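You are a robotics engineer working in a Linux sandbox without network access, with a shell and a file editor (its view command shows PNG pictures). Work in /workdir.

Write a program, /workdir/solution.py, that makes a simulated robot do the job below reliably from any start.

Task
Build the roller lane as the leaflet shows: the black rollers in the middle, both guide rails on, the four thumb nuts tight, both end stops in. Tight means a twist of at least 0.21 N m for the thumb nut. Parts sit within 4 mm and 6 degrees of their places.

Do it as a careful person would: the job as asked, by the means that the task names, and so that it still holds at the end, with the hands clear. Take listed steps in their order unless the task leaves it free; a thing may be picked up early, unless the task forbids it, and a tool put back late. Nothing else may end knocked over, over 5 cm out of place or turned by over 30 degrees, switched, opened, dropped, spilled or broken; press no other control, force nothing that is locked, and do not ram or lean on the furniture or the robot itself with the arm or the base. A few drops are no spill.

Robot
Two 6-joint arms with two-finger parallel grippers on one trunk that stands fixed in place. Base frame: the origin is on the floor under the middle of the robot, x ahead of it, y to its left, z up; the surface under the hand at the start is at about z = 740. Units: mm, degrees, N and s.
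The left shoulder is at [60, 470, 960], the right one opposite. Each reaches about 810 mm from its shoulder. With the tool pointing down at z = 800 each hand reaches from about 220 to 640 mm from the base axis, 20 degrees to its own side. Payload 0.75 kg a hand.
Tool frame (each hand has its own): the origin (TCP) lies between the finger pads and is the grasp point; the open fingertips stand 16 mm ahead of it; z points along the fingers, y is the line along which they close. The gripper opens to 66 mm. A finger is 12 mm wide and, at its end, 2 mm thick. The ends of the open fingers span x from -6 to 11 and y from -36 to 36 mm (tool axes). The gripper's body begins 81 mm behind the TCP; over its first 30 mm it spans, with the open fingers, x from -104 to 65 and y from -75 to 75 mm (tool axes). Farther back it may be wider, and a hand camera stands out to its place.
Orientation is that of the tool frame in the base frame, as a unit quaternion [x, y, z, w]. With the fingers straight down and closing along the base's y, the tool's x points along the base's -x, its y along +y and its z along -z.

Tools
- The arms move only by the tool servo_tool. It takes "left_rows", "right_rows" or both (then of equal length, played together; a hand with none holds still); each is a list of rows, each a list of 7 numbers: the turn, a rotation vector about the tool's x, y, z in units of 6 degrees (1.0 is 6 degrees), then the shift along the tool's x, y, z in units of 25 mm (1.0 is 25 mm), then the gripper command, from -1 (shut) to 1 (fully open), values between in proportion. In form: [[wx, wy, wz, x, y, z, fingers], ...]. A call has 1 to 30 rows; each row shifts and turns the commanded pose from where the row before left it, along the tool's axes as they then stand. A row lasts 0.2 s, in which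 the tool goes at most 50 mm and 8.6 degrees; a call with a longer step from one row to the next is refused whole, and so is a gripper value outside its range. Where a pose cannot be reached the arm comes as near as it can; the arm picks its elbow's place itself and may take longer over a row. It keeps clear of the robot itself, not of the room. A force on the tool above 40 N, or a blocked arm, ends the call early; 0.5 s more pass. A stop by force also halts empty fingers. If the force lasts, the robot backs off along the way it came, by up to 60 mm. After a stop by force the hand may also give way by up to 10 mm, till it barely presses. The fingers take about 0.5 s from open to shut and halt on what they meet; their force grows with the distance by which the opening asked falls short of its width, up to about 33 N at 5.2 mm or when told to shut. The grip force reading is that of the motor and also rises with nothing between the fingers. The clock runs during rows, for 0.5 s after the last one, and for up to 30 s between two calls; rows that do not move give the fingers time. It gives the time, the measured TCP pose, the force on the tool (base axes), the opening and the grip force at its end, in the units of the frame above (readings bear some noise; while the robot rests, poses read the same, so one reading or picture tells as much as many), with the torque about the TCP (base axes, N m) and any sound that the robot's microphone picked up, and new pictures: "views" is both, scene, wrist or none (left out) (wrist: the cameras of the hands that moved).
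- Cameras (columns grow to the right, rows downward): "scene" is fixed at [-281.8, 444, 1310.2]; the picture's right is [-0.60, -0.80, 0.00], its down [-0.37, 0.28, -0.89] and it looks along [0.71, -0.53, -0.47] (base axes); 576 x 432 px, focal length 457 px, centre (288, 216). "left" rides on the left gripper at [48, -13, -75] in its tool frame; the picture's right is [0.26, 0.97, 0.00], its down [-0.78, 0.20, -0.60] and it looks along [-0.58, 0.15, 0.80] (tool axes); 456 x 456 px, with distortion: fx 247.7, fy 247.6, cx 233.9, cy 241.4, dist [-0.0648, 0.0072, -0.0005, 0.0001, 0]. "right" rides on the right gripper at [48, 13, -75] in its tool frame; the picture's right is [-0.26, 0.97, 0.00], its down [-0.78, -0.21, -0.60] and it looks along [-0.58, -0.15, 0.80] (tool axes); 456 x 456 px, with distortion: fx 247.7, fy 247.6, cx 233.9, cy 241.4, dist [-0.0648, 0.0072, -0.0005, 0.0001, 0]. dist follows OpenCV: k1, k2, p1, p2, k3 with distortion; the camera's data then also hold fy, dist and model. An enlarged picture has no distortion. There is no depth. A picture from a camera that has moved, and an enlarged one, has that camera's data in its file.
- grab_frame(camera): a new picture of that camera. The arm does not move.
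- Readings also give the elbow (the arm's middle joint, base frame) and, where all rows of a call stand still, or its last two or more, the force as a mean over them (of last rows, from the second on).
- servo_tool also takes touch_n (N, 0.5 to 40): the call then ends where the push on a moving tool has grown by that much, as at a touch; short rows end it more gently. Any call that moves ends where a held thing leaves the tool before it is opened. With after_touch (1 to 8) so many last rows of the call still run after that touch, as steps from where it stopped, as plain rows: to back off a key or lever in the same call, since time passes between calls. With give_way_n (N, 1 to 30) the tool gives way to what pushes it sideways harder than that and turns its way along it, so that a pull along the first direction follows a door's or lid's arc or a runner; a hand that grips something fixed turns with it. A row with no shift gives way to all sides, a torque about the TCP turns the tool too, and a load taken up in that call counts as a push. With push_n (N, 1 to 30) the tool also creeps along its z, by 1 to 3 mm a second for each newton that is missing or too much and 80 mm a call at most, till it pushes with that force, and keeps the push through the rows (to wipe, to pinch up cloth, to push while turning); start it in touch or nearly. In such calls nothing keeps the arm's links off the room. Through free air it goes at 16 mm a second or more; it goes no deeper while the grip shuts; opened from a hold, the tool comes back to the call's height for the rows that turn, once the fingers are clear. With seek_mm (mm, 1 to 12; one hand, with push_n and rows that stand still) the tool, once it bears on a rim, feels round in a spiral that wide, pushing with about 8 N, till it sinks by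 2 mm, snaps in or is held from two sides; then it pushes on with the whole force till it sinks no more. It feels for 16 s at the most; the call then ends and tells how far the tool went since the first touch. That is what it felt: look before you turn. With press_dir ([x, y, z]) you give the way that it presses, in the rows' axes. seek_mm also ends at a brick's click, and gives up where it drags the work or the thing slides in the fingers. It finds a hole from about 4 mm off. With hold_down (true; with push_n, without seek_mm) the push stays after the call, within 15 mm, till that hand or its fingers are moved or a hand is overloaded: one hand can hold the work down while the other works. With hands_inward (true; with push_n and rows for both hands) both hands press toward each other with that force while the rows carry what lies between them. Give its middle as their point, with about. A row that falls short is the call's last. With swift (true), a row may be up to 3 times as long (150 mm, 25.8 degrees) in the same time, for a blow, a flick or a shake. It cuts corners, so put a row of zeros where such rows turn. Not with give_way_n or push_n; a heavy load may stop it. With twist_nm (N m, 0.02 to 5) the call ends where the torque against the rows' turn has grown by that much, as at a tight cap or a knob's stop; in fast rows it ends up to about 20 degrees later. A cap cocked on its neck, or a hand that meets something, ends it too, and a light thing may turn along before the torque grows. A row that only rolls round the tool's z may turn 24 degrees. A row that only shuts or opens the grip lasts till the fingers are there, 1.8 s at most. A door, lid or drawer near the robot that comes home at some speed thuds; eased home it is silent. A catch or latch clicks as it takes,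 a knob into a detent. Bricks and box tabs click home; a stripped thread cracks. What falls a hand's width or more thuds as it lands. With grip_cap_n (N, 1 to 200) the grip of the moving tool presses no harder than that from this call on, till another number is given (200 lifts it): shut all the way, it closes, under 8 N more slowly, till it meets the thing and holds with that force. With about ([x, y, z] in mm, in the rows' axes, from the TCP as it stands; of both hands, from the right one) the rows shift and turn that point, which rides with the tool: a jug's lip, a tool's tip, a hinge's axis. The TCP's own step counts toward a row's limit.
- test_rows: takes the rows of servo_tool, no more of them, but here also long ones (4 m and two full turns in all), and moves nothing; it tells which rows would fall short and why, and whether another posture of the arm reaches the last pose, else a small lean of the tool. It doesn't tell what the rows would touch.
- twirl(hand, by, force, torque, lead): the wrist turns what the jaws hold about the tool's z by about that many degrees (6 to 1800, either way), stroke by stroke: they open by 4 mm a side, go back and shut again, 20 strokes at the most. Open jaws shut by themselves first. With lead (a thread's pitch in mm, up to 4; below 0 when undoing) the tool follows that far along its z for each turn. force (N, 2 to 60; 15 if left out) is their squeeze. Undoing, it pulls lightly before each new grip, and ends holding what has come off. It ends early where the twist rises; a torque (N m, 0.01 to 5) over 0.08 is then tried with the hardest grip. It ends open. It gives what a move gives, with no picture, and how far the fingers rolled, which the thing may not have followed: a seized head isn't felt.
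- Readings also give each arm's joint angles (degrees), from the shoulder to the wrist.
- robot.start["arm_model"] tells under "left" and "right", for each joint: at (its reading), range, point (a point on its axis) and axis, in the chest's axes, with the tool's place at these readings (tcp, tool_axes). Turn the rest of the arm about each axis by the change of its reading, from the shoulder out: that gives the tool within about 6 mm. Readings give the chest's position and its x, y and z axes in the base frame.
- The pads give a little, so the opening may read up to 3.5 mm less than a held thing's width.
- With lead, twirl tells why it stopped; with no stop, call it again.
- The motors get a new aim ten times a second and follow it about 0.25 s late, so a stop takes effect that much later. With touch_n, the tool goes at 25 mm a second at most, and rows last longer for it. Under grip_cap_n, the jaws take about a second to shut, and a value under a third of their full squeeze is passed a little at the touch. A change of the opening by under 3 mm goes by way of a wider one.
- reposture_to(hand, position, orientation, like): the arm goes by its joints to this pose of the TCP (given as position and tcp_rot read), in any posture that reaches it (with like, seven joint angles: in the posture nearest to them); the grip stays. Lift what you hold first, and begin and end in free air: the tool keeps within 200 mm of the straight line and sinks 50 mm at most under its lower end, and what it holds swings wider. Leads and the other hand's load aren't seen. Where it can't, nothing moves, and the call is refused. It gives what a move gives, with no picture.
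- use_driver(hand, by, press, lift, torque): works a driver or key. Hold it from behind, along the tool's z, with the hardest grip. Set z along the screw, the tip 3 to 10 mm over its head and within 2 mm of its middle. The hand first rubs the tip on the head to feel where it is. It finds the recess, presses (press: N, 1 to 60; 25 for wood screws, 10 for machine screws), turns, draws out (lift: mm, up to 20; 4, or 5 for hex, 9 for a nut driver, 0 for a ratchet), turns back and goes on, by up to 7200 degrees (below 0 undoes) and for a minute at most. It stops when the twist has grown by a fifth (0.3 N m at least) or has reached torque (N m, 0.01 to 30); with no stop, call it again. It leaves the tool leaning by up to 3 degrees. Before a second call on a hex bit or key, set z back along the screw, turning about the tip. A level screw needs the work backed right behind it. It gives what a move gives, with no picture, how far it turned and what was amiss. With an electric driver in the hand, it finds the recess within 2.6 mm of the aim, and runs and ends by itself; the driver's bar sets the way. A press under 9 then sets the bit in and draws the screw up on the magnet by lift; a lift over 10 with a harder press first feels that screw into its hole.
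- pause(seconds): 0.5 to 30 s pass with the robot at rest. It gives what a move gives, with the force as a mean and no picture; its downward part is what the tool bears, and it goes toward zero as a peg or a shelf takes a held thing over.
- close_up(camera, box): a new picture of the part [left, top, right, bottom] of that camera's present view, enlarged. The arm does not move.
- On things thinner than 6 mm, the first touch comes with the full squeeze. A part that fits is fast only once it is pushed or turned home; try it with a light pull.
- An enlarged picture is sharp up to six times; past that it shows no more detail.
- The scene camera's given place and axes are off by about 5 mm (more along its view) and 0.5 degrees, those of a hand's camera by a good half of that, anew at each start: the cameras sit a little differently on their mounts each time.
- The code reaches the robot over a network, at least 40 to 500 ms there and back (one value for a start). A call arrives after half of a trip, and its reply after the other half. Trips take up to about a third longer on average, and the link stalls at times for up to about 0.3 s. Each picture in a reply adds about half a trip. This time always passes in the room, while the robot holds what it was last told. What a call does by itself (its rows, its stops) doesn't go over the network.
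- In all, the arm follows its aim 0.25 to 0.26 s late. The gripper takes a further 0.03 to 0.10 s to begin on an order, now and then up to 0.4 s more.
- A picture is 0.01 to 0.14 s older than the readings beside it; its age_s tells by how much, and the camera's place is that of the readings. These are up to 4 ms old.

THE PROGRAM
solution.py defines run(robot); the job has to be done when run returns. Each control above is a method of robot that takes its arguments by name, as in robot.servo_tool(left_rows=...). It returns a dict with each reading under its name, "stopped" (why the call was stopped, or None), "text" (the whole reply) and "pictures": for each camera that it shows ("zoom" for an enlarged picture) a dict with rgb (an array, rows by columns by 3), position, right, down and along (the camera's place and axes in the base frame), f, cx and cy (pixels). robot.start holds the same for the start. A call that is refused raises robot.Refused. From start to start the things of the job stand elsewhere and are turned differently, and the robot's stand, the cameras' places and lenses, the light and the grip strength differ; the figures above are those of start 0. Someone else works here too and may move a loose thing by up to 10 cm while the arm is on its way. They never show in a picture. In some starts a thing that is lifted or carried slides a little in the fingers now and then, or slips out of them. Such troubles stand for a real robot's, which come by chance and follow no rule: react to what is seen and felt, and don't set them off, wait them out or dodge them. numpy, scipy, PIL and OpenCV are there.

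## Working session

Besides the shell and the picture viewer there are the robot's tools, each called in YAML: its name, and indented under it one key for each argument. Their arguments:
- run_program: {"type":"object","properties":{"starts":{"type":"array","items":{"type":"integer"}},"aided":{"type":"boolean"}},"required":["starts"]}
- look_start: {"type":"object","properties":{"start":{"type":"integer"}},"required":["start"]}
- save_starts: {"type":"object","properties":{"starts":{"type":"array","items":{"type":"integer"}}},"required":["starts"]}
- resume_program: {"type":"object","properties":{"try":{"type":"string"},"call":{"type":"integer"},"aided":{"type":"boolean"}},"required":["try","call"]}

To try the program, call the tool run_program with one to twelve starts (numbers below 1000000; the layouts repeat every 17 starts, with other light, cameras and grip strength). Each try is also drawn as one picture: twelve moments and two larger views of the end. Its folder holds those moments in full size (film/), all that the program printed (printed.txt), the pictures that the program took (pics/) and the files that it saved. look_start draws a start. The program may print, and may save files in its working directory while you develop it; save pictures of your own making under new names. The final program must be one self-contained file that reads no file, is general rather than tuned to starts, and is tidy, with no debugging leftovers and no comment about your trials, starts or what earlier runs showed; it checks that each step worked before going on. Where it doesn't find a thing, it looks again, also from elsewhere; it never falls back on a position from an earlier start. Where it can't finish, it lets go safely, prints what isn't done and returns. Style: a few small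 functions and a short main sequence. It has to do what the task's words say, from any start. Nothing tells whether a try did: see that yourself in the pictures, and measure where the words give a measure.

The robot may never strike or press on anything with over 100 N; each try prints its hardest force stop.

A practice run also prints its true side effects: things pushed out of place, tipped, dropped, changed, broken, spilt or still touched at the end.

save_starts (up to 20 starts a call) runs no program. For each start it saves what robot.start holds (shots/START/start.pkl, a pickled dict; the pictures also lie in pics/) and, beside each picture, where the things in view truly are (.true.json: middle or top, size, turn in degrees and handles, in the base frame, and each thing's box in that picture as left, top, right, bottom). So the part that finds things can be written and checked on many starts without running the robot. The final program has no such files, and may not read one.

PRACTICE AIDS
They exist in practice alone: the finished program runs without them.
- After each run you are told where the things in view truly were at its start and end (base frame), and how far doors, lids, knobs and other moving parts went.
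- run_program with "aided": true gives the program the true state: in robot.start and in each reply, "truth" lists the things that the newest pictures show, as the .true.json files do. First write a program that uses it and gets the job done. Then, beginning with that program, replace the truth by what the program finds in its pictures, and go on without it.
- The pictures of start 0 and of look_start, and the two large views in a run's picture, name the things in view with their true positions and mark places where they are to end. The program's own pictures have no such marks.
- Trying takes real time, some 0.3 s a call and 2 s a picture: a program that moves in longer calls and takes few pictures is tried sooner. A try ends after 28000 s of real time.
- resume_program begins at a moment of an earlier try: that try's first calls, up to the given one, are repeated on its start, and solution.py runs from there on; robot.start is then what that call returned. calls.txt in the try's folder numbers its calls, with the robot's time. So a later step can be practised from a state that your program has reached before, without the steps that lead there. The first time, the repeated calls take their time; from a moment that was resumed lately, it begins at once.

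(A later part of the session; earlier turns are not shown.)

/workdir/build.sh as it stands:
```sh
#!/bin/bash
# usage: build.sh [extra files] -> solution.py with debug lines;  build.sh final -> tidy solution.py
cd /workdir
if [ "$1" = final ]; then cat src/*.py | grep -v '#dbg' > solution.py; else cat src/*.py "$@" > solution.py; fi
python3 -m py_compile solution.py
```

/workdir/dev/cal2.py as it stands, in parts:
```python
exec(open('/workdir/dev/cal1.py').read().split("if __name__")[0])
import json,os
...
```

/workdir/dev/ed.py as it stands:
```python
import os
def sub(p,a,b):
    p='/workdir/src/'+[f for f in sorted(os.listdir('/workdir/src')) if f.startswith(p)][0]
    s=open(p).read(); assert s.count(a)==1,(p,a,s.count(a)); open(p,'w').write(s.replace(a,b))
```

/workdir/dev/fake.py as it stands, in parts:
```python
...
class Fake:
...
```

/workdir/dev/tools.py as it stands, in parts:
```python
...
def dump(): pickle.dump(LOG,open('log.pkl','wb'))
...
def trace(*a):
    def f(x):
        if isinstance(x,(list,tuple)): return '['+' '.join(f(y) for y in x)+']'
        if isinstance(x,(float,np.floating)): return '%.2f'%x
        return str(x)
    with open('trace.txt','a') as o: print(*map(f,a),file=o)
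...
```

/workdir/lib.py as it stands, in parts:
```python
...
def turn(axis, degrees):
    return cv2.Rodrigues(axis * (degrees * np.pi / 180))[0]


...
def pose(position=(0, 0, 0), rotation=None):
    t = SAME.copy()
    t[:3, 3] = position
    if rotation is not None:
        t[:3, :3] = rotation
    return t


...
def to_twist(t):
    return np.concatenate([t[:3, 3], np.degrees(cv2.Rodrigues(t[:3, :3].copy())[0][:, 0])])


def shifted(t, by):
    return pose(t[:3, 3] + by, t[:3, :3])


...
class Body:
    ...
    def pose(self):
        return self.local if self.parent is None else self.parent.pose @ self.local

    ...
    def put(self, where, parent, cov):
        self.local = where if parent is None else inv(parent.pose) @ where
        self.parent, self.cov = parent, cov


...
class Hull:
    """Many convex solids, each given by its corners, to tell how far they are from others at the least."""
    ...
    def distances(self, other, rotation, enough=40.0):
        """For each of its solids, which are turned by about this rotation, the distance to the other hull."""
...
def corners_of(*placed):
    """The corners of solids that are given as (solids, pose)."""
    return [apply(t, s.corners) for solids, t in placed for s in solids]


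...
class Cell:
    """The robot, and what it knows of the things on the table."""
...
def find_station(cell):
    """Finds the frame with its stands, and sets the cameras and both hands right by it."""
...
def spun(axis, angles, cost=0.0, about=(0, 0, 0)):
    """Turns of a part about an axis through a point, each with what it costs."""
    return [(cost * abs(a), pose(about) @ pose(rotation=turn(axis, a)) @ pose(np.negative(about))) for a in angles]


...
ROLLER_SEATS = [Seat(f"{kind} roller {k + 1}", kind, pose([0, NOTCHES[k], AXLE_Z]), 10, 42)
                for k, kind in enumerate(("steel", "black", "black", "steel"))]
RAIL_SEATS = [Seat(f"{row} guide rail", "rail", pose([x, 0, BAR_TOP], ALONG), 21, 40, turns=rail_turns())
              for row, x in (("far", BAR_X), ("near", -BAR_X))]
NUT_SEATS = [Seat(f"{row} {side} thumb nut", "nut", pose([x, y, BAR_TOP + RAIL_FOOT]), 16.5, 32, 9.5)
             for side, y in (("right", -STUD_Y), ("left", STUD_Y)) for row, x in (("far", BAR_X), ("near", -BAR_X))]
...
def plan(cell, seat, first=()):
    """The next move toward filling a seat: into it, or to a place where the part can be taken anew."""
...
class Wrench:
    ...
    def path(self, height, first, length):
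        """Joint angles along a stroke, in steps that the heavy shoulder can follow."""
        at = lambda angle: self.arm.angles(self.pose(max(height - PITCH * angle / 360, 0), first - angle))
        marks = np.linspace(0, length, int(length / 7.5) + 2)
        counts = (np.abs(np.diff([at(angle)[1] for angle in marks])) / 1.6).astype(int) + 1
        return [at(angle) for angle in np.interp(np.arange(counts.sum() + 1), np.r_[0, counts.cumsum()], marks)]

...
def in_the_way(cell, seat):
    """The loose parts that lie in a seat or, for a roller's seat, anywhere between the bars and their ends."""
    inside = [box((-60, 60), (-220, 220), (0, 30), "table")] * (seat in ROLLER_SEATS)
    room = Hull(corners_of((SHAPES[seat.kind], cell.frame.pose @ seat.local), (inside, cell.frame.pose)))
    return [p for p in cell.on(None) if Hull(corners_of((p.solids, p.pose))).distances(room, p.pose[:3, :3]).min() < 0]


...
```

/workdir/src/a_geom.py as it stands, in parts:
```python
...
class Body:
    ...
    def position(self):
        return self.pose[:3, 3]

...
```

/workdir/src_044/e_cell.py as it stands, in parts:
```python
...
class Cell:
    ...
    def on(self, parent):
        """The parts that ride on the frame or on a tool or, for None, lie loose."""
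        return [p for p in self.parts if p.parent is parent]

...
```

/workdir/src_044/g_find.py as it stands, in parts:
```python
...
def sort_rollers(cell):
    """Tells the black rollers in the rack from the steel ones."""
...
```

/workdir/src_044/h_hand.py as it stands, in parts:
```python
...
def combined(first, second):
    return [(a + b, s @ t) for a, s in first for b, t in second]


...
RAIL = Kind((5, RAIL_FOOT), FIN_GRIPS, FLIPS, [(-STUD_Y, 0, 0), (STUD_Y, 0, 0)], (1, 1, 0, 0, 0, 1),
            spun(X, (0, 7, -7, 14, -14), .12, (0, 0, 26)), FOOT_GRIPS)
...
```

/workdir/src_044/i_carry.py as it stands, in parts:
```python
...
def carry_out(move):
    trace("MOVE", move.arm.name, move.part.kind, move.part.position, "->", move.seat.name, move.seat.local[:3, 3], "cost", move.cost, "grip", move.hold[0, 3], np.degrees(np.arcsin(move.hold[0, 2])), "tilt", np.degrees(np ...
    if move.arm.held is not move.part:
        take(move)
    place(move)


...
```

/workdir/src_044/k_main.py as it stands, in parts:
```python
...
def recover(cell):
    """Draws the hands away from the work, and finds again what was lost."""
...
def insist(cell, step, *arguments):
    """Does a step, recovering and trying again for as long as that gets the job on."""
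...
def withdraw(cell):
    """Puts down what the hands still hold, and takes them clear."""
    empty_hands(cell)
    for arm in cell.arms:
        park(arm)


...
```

View /tmp/m.png

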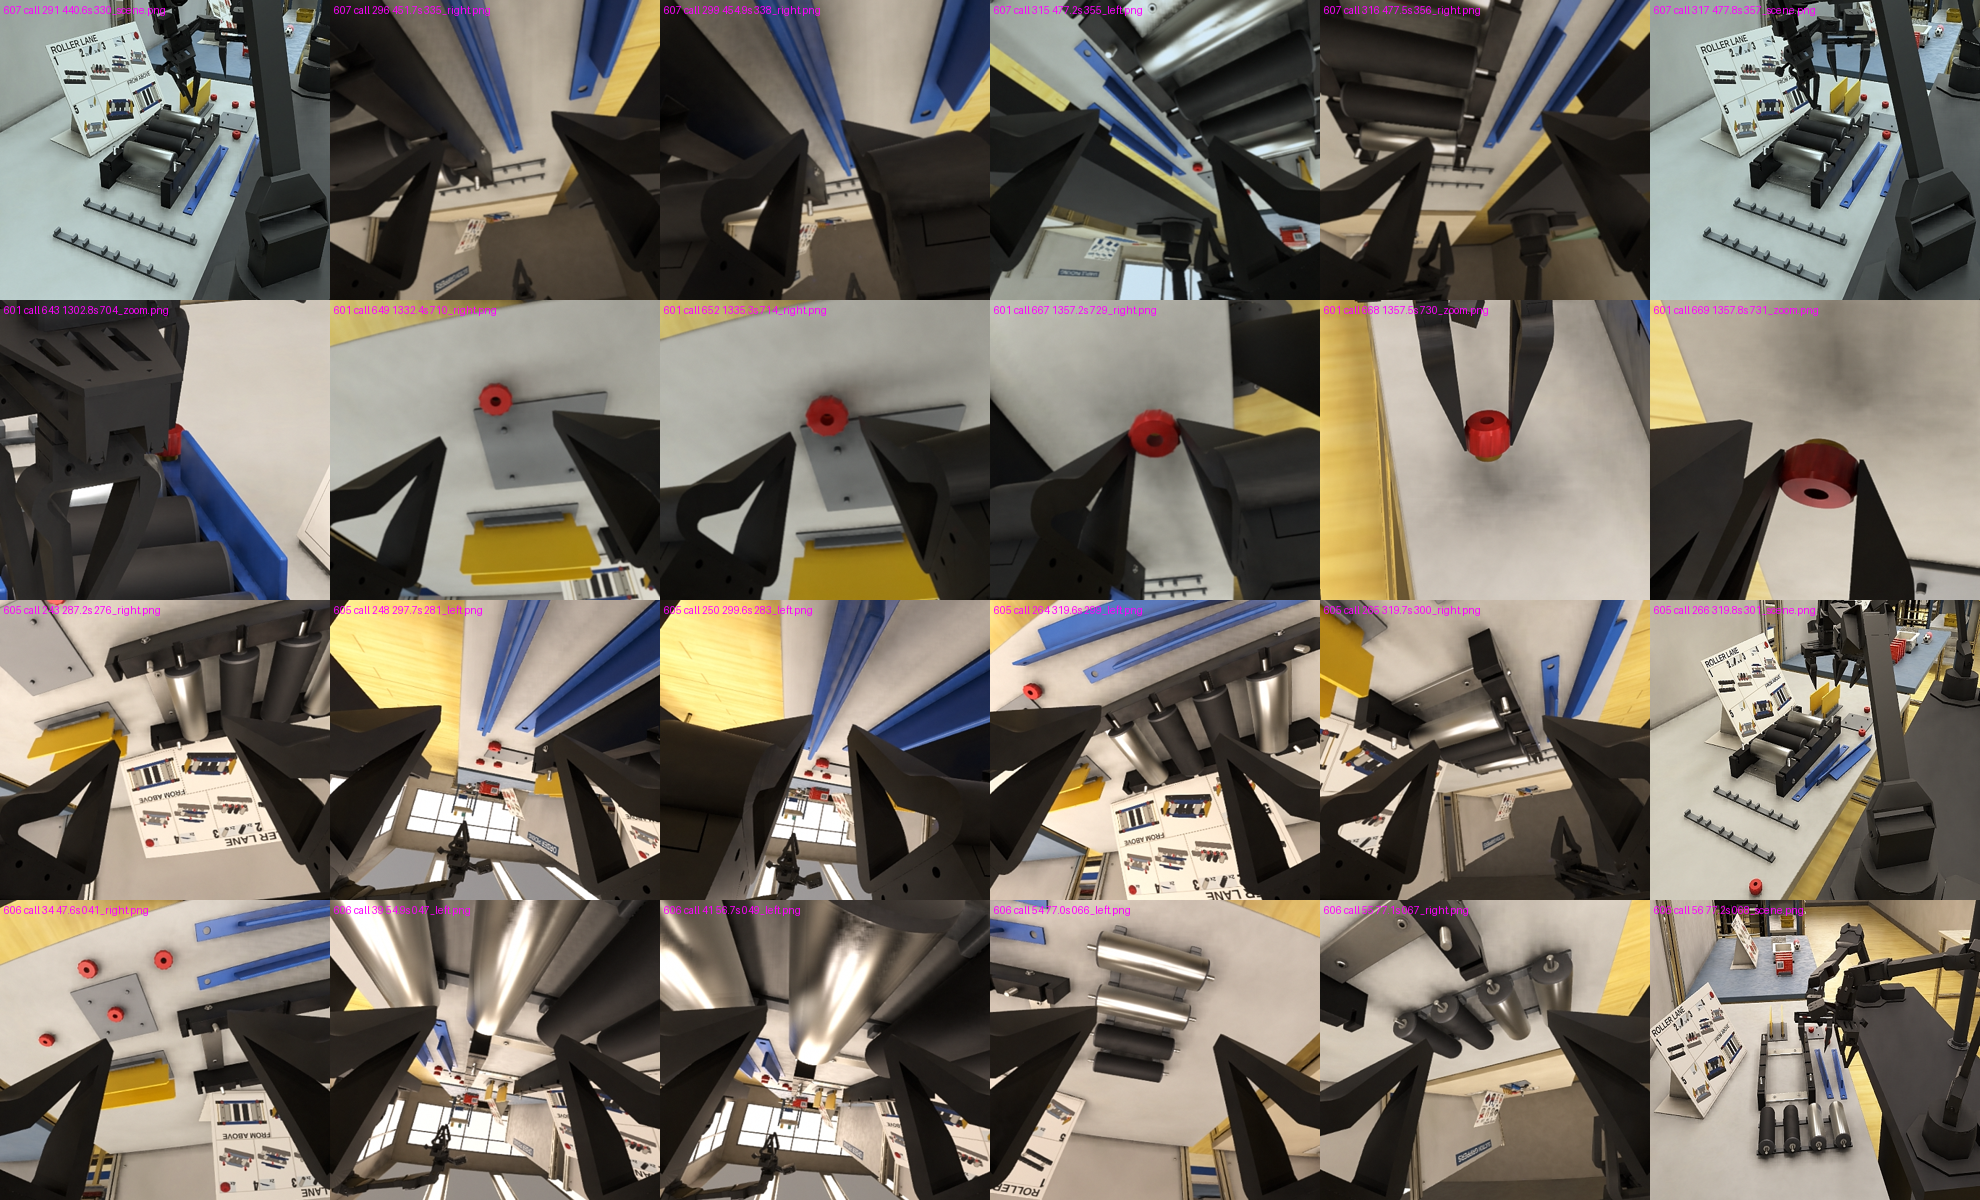

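```bash
cd /workdir; python3 - <<'E'
import sys; sys.path.insert(0,'/workdir/dev')
from ed import sub
sub('h_','spun(X, (0, 7, -7, 14, -14), .12, (0, 0, 26))','spun(X, range(-28, 29, 7), .12, (0, 0, 26))')
E
cat src/*.py dev/tools.py > lib.py
cat > dev/t_mc.py <<'E'
# where could a moved part leave the planner without a move?   t_mc.py kind seed seconds
import sys,os,time; sys.path.insert(0,'/workdir/dev'); os.environ['SOL']='/workdir/lib.py'
from fake import *
os.makedirs('/tmp/mc',exist_ok=True); os.chdir('/tmp/mc')
kind,seed,secs=sys.argv[1],int(sys.argv[2]),float(sys.argv[3]); rng=np.random.default_rng(seed); t0=time.time(); n=bad=0
while time.time()-t0<secs:
    lay=int(rng.integers(17)); f=Fake(lay); cell=S.Cell(f); S.find_station(cell); cell.squeeze=rng.uniform(20,30); F=cell.frame.pose
    def seat_in(seat,part=None):
        p=part or next(p for p in cell.parts if p.kind==seat.kind and p not in cell.built.values())
        p.put(F@seat.local,cell.frame,p.cov); cell.built[seat]=p
    for s in S.ROLLER_SEATS: seat_in(s)
    cell.parts=[p for p in cell.parts if p not in S.in_the_way(cell,S.ROLLER_SEATS[0])]
    for _ in range(4):
        cands=[p for p in cell.parts if p.kind==kind and p not in cell.built.values()]
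        if not cands: break
        part=cands[rng.integers(len(cands))]
        if kind=='rail':
            if len(cands)>1: seat_in(S.RAIL_SEATS[0],next(p for p in cands if p is not part))
            seat=S.RAIL_SEATS[1]
        else:
            for s in S.RAIL_SEATS:
                if s not in cell.built: seat_in(s)
            seat=S.NUT_SEATS[-1]; cell.parts=[p for p in cell.parts if p.kind!='nut' or p is part]
        home=part.pose
        others=S.Hull(S.corners_of(*((b.solids,b.pose) for b in [cell.frame,cell.stands]+cell.parts if b is not part)))
        for _ in range(200):
            a=rng.uniform(0,6.283); r=rng.uniform(50,100)
            T=S.shifted(home,r*np.array([np.cos(a),np.sin(a),0]))@S.pose(rotation=S.turn(S.Z,rng.uniform(-20,20))); T[2,3]=740
            c=S.corners_of((part.solids,T))
            if S.Hull(c).distances(others,F[:3,:3]).min()>3 and np.vstack(c)[:,0].min()>F[0,3]+S.TABLE_EDGE: break
        else: continue
        part.local=T; n+=1
        try: S.plan(cell,seat)
        except S.Trouble: bad+=1; print('layout',lay,'frame',F[:2,3],'at',T[:2,3].round(),'rel',(T-F)[:2,3].round(),'yaw',round(S.to_twist(T)[5]),'squeeze',round(cell.squeeze),flush=True)
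        part.local=home
print(kind,n,'bad',bad)
E
(timeout 560 python3 dev/t_mc.py rail 1 480 > /tmp/mc_rail.txt 2>&1 &  timeout 560 python3 dev/t_mc.py nut 2 480 > /tmp/mc_nut.txt 2>&1; wait); cat /tmp/mc_rail.txt /tmp/mc_nut.txt
```

```text
rail 2364 bad 0
nut 168 bad 0
```

```bash
cd /workdir; cat dev/resume.py dev/x_tip.py dev/tools.py
```

```text
def restore(robot,run,n,tag='locate'):
    """Cell as it was at a snapshot of an earlier try (for resume_program)."""
    d=pickle.load(open('/workdir/runs/%s/snap_%04d_%s.pkl'%(run,n,tag),'rb')); st=d['state']
    s=int(run.split('start')[1]); now=robot.start
    first=pickle.load(open('/workdir/runs/%s/start.pkl'%run,'rb')); first['truth']=d['start_truth']
    class R:
        start=first; Refused=robot.Refused
        def __getattr__(self,k): return getattr(robot,k)
    cell=Cell(R()); cell.last_truth=d['truth']
    cell.frame.local=st['frame']; cell.scene_camera.local,cell.scene_camera.cov=st['scene']
    par={'frame':cell.frame,'left':cell.left.tool,'right':cell.right.tool,None:None}
    for k,l,p,c in st['parts']: cell.parts.append(Body(SHAPES[k],l,par[p],c,k))
    for a in cell.arms:
        s=st['arms'][a.name]; a.camera.local=s['camera']
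        a.slack.mean,a.slack.cov,a.slack.at=s['mean'],s['scov'],s['read']; a.held=None if s['held'] is None else cell.parts[s['held']]
    cell.built={s:cell.parts[st['built'][s.name]] for s in SEATS if s.name in st['built']}
    cell.call('pause',seconds=.5)
    for a in cell.arms: a.width=0 if a.held else a.opening; a.anchor()
    return cell

def run(robot):
    cell=restore(robot,'040_start401',49,'confirm'); claim(cell); cell.squeeze=22
    try:
        nut=min((p for p in cell.parts if p.kind=='nut'),key=lambda p:gap(p.pose,cell.frame.pose)[0])
        put_aside(cell,nut)
    except Exception:
        import traceback; print(traceback.format_exc())
    dump()

import pickle, time, os
np.set_printoptions(precision=2, suppress=True, linewidth=170)
LOG=[]
def dump(): pickle.dump(LOG,open('log.pkl','wb'))
def down(yaw=0,lean=(0,0)):
    return Rotation.from_rotvec(np.radians([lean[1],-lean[0],0])).as_matrix()@turn(Z,yaw)@np.diag([-1.,1,-1])
def draw(e,scale=1.0,text=None):
    im=cv2.resize(e.picture.raw.astype(np.uint8),None,fx=scale,fy=scale,interpolation=cv2.INTER_CUBIC)
    err=e.error() if hasattr(e,'found') else np.zeros(len(e.pixels)); q=getattr(e,'quality',np.ones(len(err)))
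    for p,r,w in zip(e.pixels,err,q):
        c=(0,255,0) if w>.3 and abs(r)<1 else (255,160,0) if w>.3 else (255,0,255)
        cv2.circle(im,tuple(np.round(((p+.5)*scale-.5)*8).astype(int)),8,c,-1,cv2.LINE_AA,3)
    if text: cv2.putText(im,text,(3,14),0,.45,(0,255,255),1,cv2.LINE_AA)
    return im
def sheet(ims,name,cols=4):
    h=max(i.shape[0] for i in ims); w=max(i.shape[1] for i in ims)
    W=np.zeros((h*((len(ims)+cols-1)//cols),w*cols,3),np.uint8)
    for j,i in enumerate(ims): W[j//cols*h:j//cols*h+i.shape[0],j%cols*w:j%cols*w+i.shape[1]]=i
    cv2.imwrite(name,W[:,:,::-1])
def campose(c):
    R=np.c_[c['right'],c['down'],c['along']]; u,_,v=np.linalg.svd(R); return pose(c['position'],u@v)

SHEET=[]; NOW=[0]
def show(edges,tag):
    for k,e in enumerate(edges): cv2.imwrite('ov_%04d_%d.jpg'%(NOW[0],k),draw(e,text=tag+' %.2f %d'%agreement([e])+' #%d'%NOW[0])[:,:,::-1],[cv2.IMWRITE_JPEG_QUALITY,88])
def trace(*a):
    def f(x):
        if isinstance(x,(list,tuple)): return '['+' '.join(f(y) for y in x)+']'
        if isinstance(x,(float,np.floating)): return '%.2f'%x
        return str(x)
    with open('trace.txt','a') as o: print(*map(f,a),file=o)
def truth_of(cell,name,near):
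    name={'steel':'roller','black':'roller'}.get(name,name)
    T=[t for t in getattr(cell,'last_truth',[]) if name in t['name']]
    if not T: return None
    t=min(T,key=lambda t:np.linalg.norm(np.array(t['centre'])-near)); return t['centre'],t['yaw'],t.get('tilt')
_call=Cell.call
def call(self,tool,**a):
    r=_call(self,tool,**a); self.n=NOW[0]=getattr(self,'n',0)+1
    if r.get('truth') and r.get('pictures'):
        if getattr(self,'truth_n',-9)!=self.n-1: self.last_truth=[]
        self.last_truth=self.last_truth+r['truth']; self.truth_n=self.n
    self.last=r
    if 'left_position' in r:
        LOG.append(dict(n=self.n,tool=tool,t=r.get('t'),stopped=r.get('stopped'),args={k:v for k,v in a.items() if 'rows' not in k},
            **{x.name:dict(rows=len(a.get(x.name+'_rows',[])),c=joints(x.shoulder,x.command),way=x.way.copy(),q=x.q.copy(),qi=joints(x.shoulder,x.read),target=x.target.copy(),F=x.force.copy(),M=x.torque.copy(),
               held=x.held.kind if x.held else None,op=x.opening,ff=x.grip_force,width=x.width,pose=x.pose.copy(),shoulder=x.shoulder) for x in self.arms}))
    if r.get('stopped'): trace('   STOP',self.n,tool,r['stopped'])
    if 'out of reach' in r.get('text','') or 'fall short' in r.get('text',''): trace('   REACH',self.n,tool,[l[:300] for l in r['text'].split('\n') if 'out of reach' in l or 'fall short' in l])
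    odd=[l[:200] for l in r.get('text','').split('\n') if l and not l.startswith(('t:','left_','right_','chest','left joints','right joints','truth')) and tool in ('servo_tool','pause') and not r.get('stopped')]
    if odd: trace('   TEXT',self.n,odd)
    return r
Cell.call=call
def save_sheets():
    for k,i in enumerate(SHEET): cv2.imwrite(f'ov_{k:03d}.jpg',i[:,:,::-1],[cv2.IMWRITE_JPEG_QUALITY,88])
Cell.n=0
def error_of(cell,part):
    """estimate minus truth of the part's centre, lane offset removed"""
    if not getattr(cell,'last_truth',None) or not cell.robot.start.get('truth'): return ''
    c=apply(part.pose,{'rail':[0,0,18],'stop':[0,0,41.5],'nut':[0,0,9.4]}.get(part.kind,[0,0,0]))
    T=cell.robot.start['truth']; R=[t for t in T if 'roller' in t['name']]
    r1=min(R,key=lambda t:t['centre'][0])['centre']; C=np.array([r1[0]+167,r1[1]-335,740.])
    c=apply(inv(cell.frame.pose),c)+C; t=truth_of(cell,part.kind,c)
    return '' if t is None else ['err',c-t[0],'true',np.array(t[0])-C,t[1],t[2]]
def report(cell):
    for p in cell.on(None): trace('   know',p.kind,apply(inv(cell.frame.pose),p.position),to_twist(p.pose)[3:],error_of(cell,p))
_run=run
def run(robot):
    t=time.process_time(); pickle.dump(robot.start,open('start.pkl','wb'))
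    try: _run(robot)
    except Exception:
        import traceback; trace('CRASH',traceback.format_exc()); print('CRASH')
    finally: dump(); trace('END calls',NOW[0],'cpu',time.process_time()-t,'MB',__import__('resource').getrusage(0).ru_maxrss//1024); save_sheets()

def state_of(cell):
    names={id(cell.frame):'frame',id(cell.left.tool):'left',id(cell.right.tool):'right'}
    return dict(frame=cell.frame.local.copy(),scene=(cell.scene_camera.local.copy(),cell.scene_camera.cov),
        arms={a.name:dict(tool=a.tool.local.copy(),cov=a.tool.cov.copy(),camera=a.camera.local.copy(),opening=a.opening,q=a.q.copy(),read=a.read.copy(),mean=a.slack.mean.copy(),scov=a.slack.cov.copy(),held=cell.parts.index(a.held) if a.held in cell.parts else None) for a in cell.arms},
        parts=[(p.kind,p.local.copy(),names.get(id(p.parent)),p.cov) for p in cell.parts],built={s.name:cell.parts.index(p) for s,p in cell.built.items()})
def snap(cell,pictures,part,tag,**more):
    who=lambda p:'scene' if p.camera is cell.scene_camera else 'left' if p.camera is cell.left.camera else 'right'
    pics=[dict(who=who(p),png=cv2.imencode('.png',p.raw.astype(np.uint8))[1],f=p.scale[0],fy=p.scale[1],cx=p.centre[0]+PIXEL_MIDDLE,cy=p.centre[1]+PIXEL_MIDDLE,dist=p.dist) for p in pictures]
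    T=cell.robot.start.get('truth')
    pickle.dump(dict(state=state_of(cell),pics=pics,part=cell.parts.index(part) if part in cell.parts else None,truth=getattr(cell,'last_truth',None),start_truth=T,**more),open('snap_%04d_%s.pkl'%(cell.n,tag),'wb'))
_locate=locate
def locate(cell,pictures,part,doubt,*a,**k):
    snap(cell,pictures,part,'locate',doubt=doubt); return _locate(cell,pictures,part,doubt,*a,**k)
_confirm=confirm
def confirm(cell,pictures,parts,*a,**k):
    snap(cell,pictures,parts[0] if parts else None,'confirm',parts=[cell.parts.index(p) for p in parts]); return _confirm(cell,pictures,parts,*a,**k)
Cell.edges=[]
```

```bash
cd /workdir; cat > dev/x_rock.py <<'E'

def run(robot):
    cell=Cell(robot)
    try:
        find_station(cell); sort_rollers(cell); insist(cell,survey)
        for a,seat in zip((28,21),RAIL_SEATS):
            RAIL.picks=combined(RAIL.turns,spun(X,(a,-a),.01,(0,0,26)))
            rail=min((p for p in cell.on(None) if p.kind=='rail'),key=lambda p:p.position[0])
            try: carry_out(plan(cell,seat,[rail]))
            except Trouble as t: trace('TROUBLE',t); recover(cell)
            insist(cell,fill,seat)
        withdraw(cell)
    except Exception:
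        import traceback; print(traceback.format_exc())
    dump()
E
./build.sh dev/tools.py dev/x_rock.py
```

```text
(no output)
```

run_program:
  starts: [14,16]
  aided: true

```text
start 14: the program ran to its end; ended at 92 s after 70 calls; force stops 0; side effects: none; picture: runs/045_start14/film.png
truly, at the start (base frame, mm): short steel roller middle [278.0, 435.0, 771.0], turned -180.0 degrees; short rubber roller middle [434.0, 435.0, 771.0], turned -180.0 degrees; short rubber roller middle [512.0, 435.0, 771.0], turned -180.0 degrees; short steel roller middle [356.0, 435.0, 771.0], turned -180.0 degrees; guide rail middle [222.0, -4.0, 758.0], turned -93.0 degrees; guide rail middle [301.0, 115.0, 758.0], turned 94.0 degrees; end stop middle [452.0, -240.0, 786.0], turned 0.0 degrees; end stop middle [508.0, -240.0, 786.0], turned 0.0 degrees; thumb nut middle [331.0, -221.0, 755.0], turned -85.0 degrees; thumb nut middle [319.0, -312.0, 749.0], turned 33.0 degrees; thumb nut middle [297.0, -102.0, 749.0], turned 50.0 degrees; thumb nut middle [209.0, -223.0, 749.0], turned 37.0 degrees; leaflet middle [739.0, 176.0, 873.0], turned -101.0 degrees
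truly, at the end (base frame, mm): short steel roller middle [278.0, 435.0, 771.0], turned -180.0 degrees; short rubber roller middle [434.0, 435.0, 771.0], turned -180.0 degrees; short rubber roller middle [512.0, 435.0, 771.0], turned -180.0 degrees; short steel roller middle [356.0, 435.0, 771.0], turned -180.0 degrees; guide rail middle [535.0, 99.0, 818.0], turned -90.0 degrees; guide rail middle [301.0, 115.0, 758.0], turned 94.0 degrees; end stop middle [452.0, -240.0, 786.0], turned 0.0 degrees; end stop middle [508.0, -240.0, 786.0], turned 0.0 degrees; thumb nut middle [331.0, -221.0, 755.0], turned -85.0 degrees; thumb nut middle [319.0, -312.0, 749.0], turned 33.0 degrees; thumb nut middle [297.0, -102.0, 749.0], turned 50.0 degrees; thumb nut middle [209.0, -223.0, 749.0], turned 37.0 degrees; leaflet middle [739.0, 176.0, 873.0], turned -101.0 degrees
Traceback (most recent call last):
  File "solution.py", line 2308, in run
    insist(cell,fill,seat)
    ~~~~~~^^^^^^^^^^^^^^^^
  File "solution.py", line 2121, in insist
    return step(cell, *arguments)
  File "solution.py", line 2154, in fill
    carry_out(plan(cell, seat, fitting))
              ~~~~^^^^^^^^^^^^^^^^^^^^^
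  File "solution.py", line 1759, in plan
    raise Trouble(f"no hand can bring a part to the place of the {seat.name}")
<run_path>.Trouble: no hand can bring a part to the place of the near guide rail

start 16: the program ran to its end; ended at 177 s after 129 calls; force stops 0; side effects: none; picture: runs/045_start16/film.png
truly, at the start (base frame, mm): short steel roller middle [278.0, 335.0, 771.0], turned 180.0 degrees; short rubber roller middle [434.0, 335.0, 771.0], turned 180.0 degrees; short rubber roller middle [512.0, 335.0, 771.0], turned 180.0 degrees; short steel roller middle [356.0, 335.0, 771.0], turned 180.0 degrees; guide rail middle [214.0, -46.0, 758.0], turned -90.0 degrees; guide rail middle [269.0, 10.0, 758.0], turned -94.0 degrees; end stop middle [452.0, -340.0, 786.0], turned 0.0 degrees; end stop middle [508.0, -340.0, 786.0], turned 0.0 degrees; thumb nut middle [224.0, -379.0, 749.0], turned 150.0 degrees; thumb nut middle [344.0, -299.0, 755.0], turned -118.0 degrees; thumb nut middle [262.0, -196.0, 749.0], turned 25.0 degrees; thumb nut middle [290.0, -312.0, 755.0], turned 159.0 degrees; leaflet middle [692.0, 8.0, 873.0], turned -85.0 degrees
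truly, at the end (base frame, mm): short steel roller middle [278.0, 335.0, 771.0], turned 180.0 degrees; short rubber roller middle [434.0, 335.0, 771.0], turned 180.0 degrees; short rubber roller middle [512.0, 335.0, 771.0], turned 180.0 degrees; short steel roller middle [356.0, 335.0, 771.0], turned 180.0 degrees; guide rail middle [536.0, -1.0, 818.0], turned -90.0 degrees; guide rail middle [356.0, -1.0, 818.0], turned 90.0 degrees; end stop middle [452.0, -340.0, 786.0], turned 0.0 degrees; end stop middle [508.0, -340.0, 786.0], turned 0.0 degrees; thumb nut middle [224.0, -379.0, 749.0], turned 150.0 degrees; thumb nut middle [344.0, -299.0, 755.0], turned -118.0 degrees; thumb nut middle [262.0, -196.0, 749.0], turned 25.0 degrees; thumb nut middle [290.0, -312.0, 755.0], turned 159.0 degrees
```

```bash
cd /workdir; for s in 14 16; do grep -E "^MOVE|TROUBLE|STOP|REACH|END|CRASH|PLACED|gripped|in hand" runs/045_start$s/trace.txt | cut -c1-260; echo; done
```

```text
MOVE left rail [215.17 -22.88 739.9 ] -> far guide rail [90.  0. 60.] cost 0.37 grip -0.17 15.00 tilt 0.00 call 28
gripped rail [-0.93 -0.57 -2.07 -0.16 -0.38 -0.23] 5.30
in hand [err [0.   0.55 0.73] true [ 92.   0. 119.] -90.00 1]
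PLACED far guide rail [0.76 -1.05 0.39] [err [ 0.38  0.54 -0.05] true [90. -1. 78.] -90.00 0]
TROUBLE no hand can bring a part to the place of the near guide rail
TROUBLE no hand can bring a part to the place of the near guide rail call 70
TROUBLE no hand can bring a part to the place of the near guide rail call 70
TROUBLE no hand can bring a part to the place of the near guide rail call 70
TROUBLE no hand can bring a part to the place of the near guide rail call 70
TROUBLE no hand can bring a part to the place of the near guide rail call 70
TROUBLE no hand can bring a part to the place of the near guide rail call 70
TROUBLE no hand can bring a part to the place of the near guide rail call 70
TROUBLE no hand can bring a part to the place of the near guide rail call 70

MOVE left rail [217.82 -56.05 741.07] -> far guide rail [90.  0. 60.] cost 2.08 grip -55.17 15.00 tilt 5.00 call 34
gripped rail [-1.62 -1.29 -0.95  0.05 -0.24 -0.42] 5.70
in hand [err [0.44 0.72 0.14] true [ 90.  -1. 116.] -90.00 5]
PLACED far guide rail [1.51 -0.94 0.03] [err [0.07 0.58 0.06] true [91. -1. 78.] -90.00 0]
MOVE left rail [272.81   0.45 740.41] -> near guide rail [-90.   0.  60.] cost 0.24 grip 2.50 0.00 tilt 0.00 call 77
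gripped rail [ 0.12  0.38 -0.36 -0.23 -0.1   0.13] 5.60
in hand [err [-0.41 -0.44  0.21] true [-92.   1. 118.] 90.00 0]
PLACED near guide rail [0.87 -0.44 1.38] [err [0.15 0.57 0.56] true [-89.  -1.  78.] 90.00 0]
```

```bash
cd /workdir; ./build.sh dev/tools.py; cp solution.py lib.py; rm -rf src_046; cp -r src src_046; df -h /workdir | tail -1
```

```text
/dev/vda        252G  7.6G   74G  10% /
```

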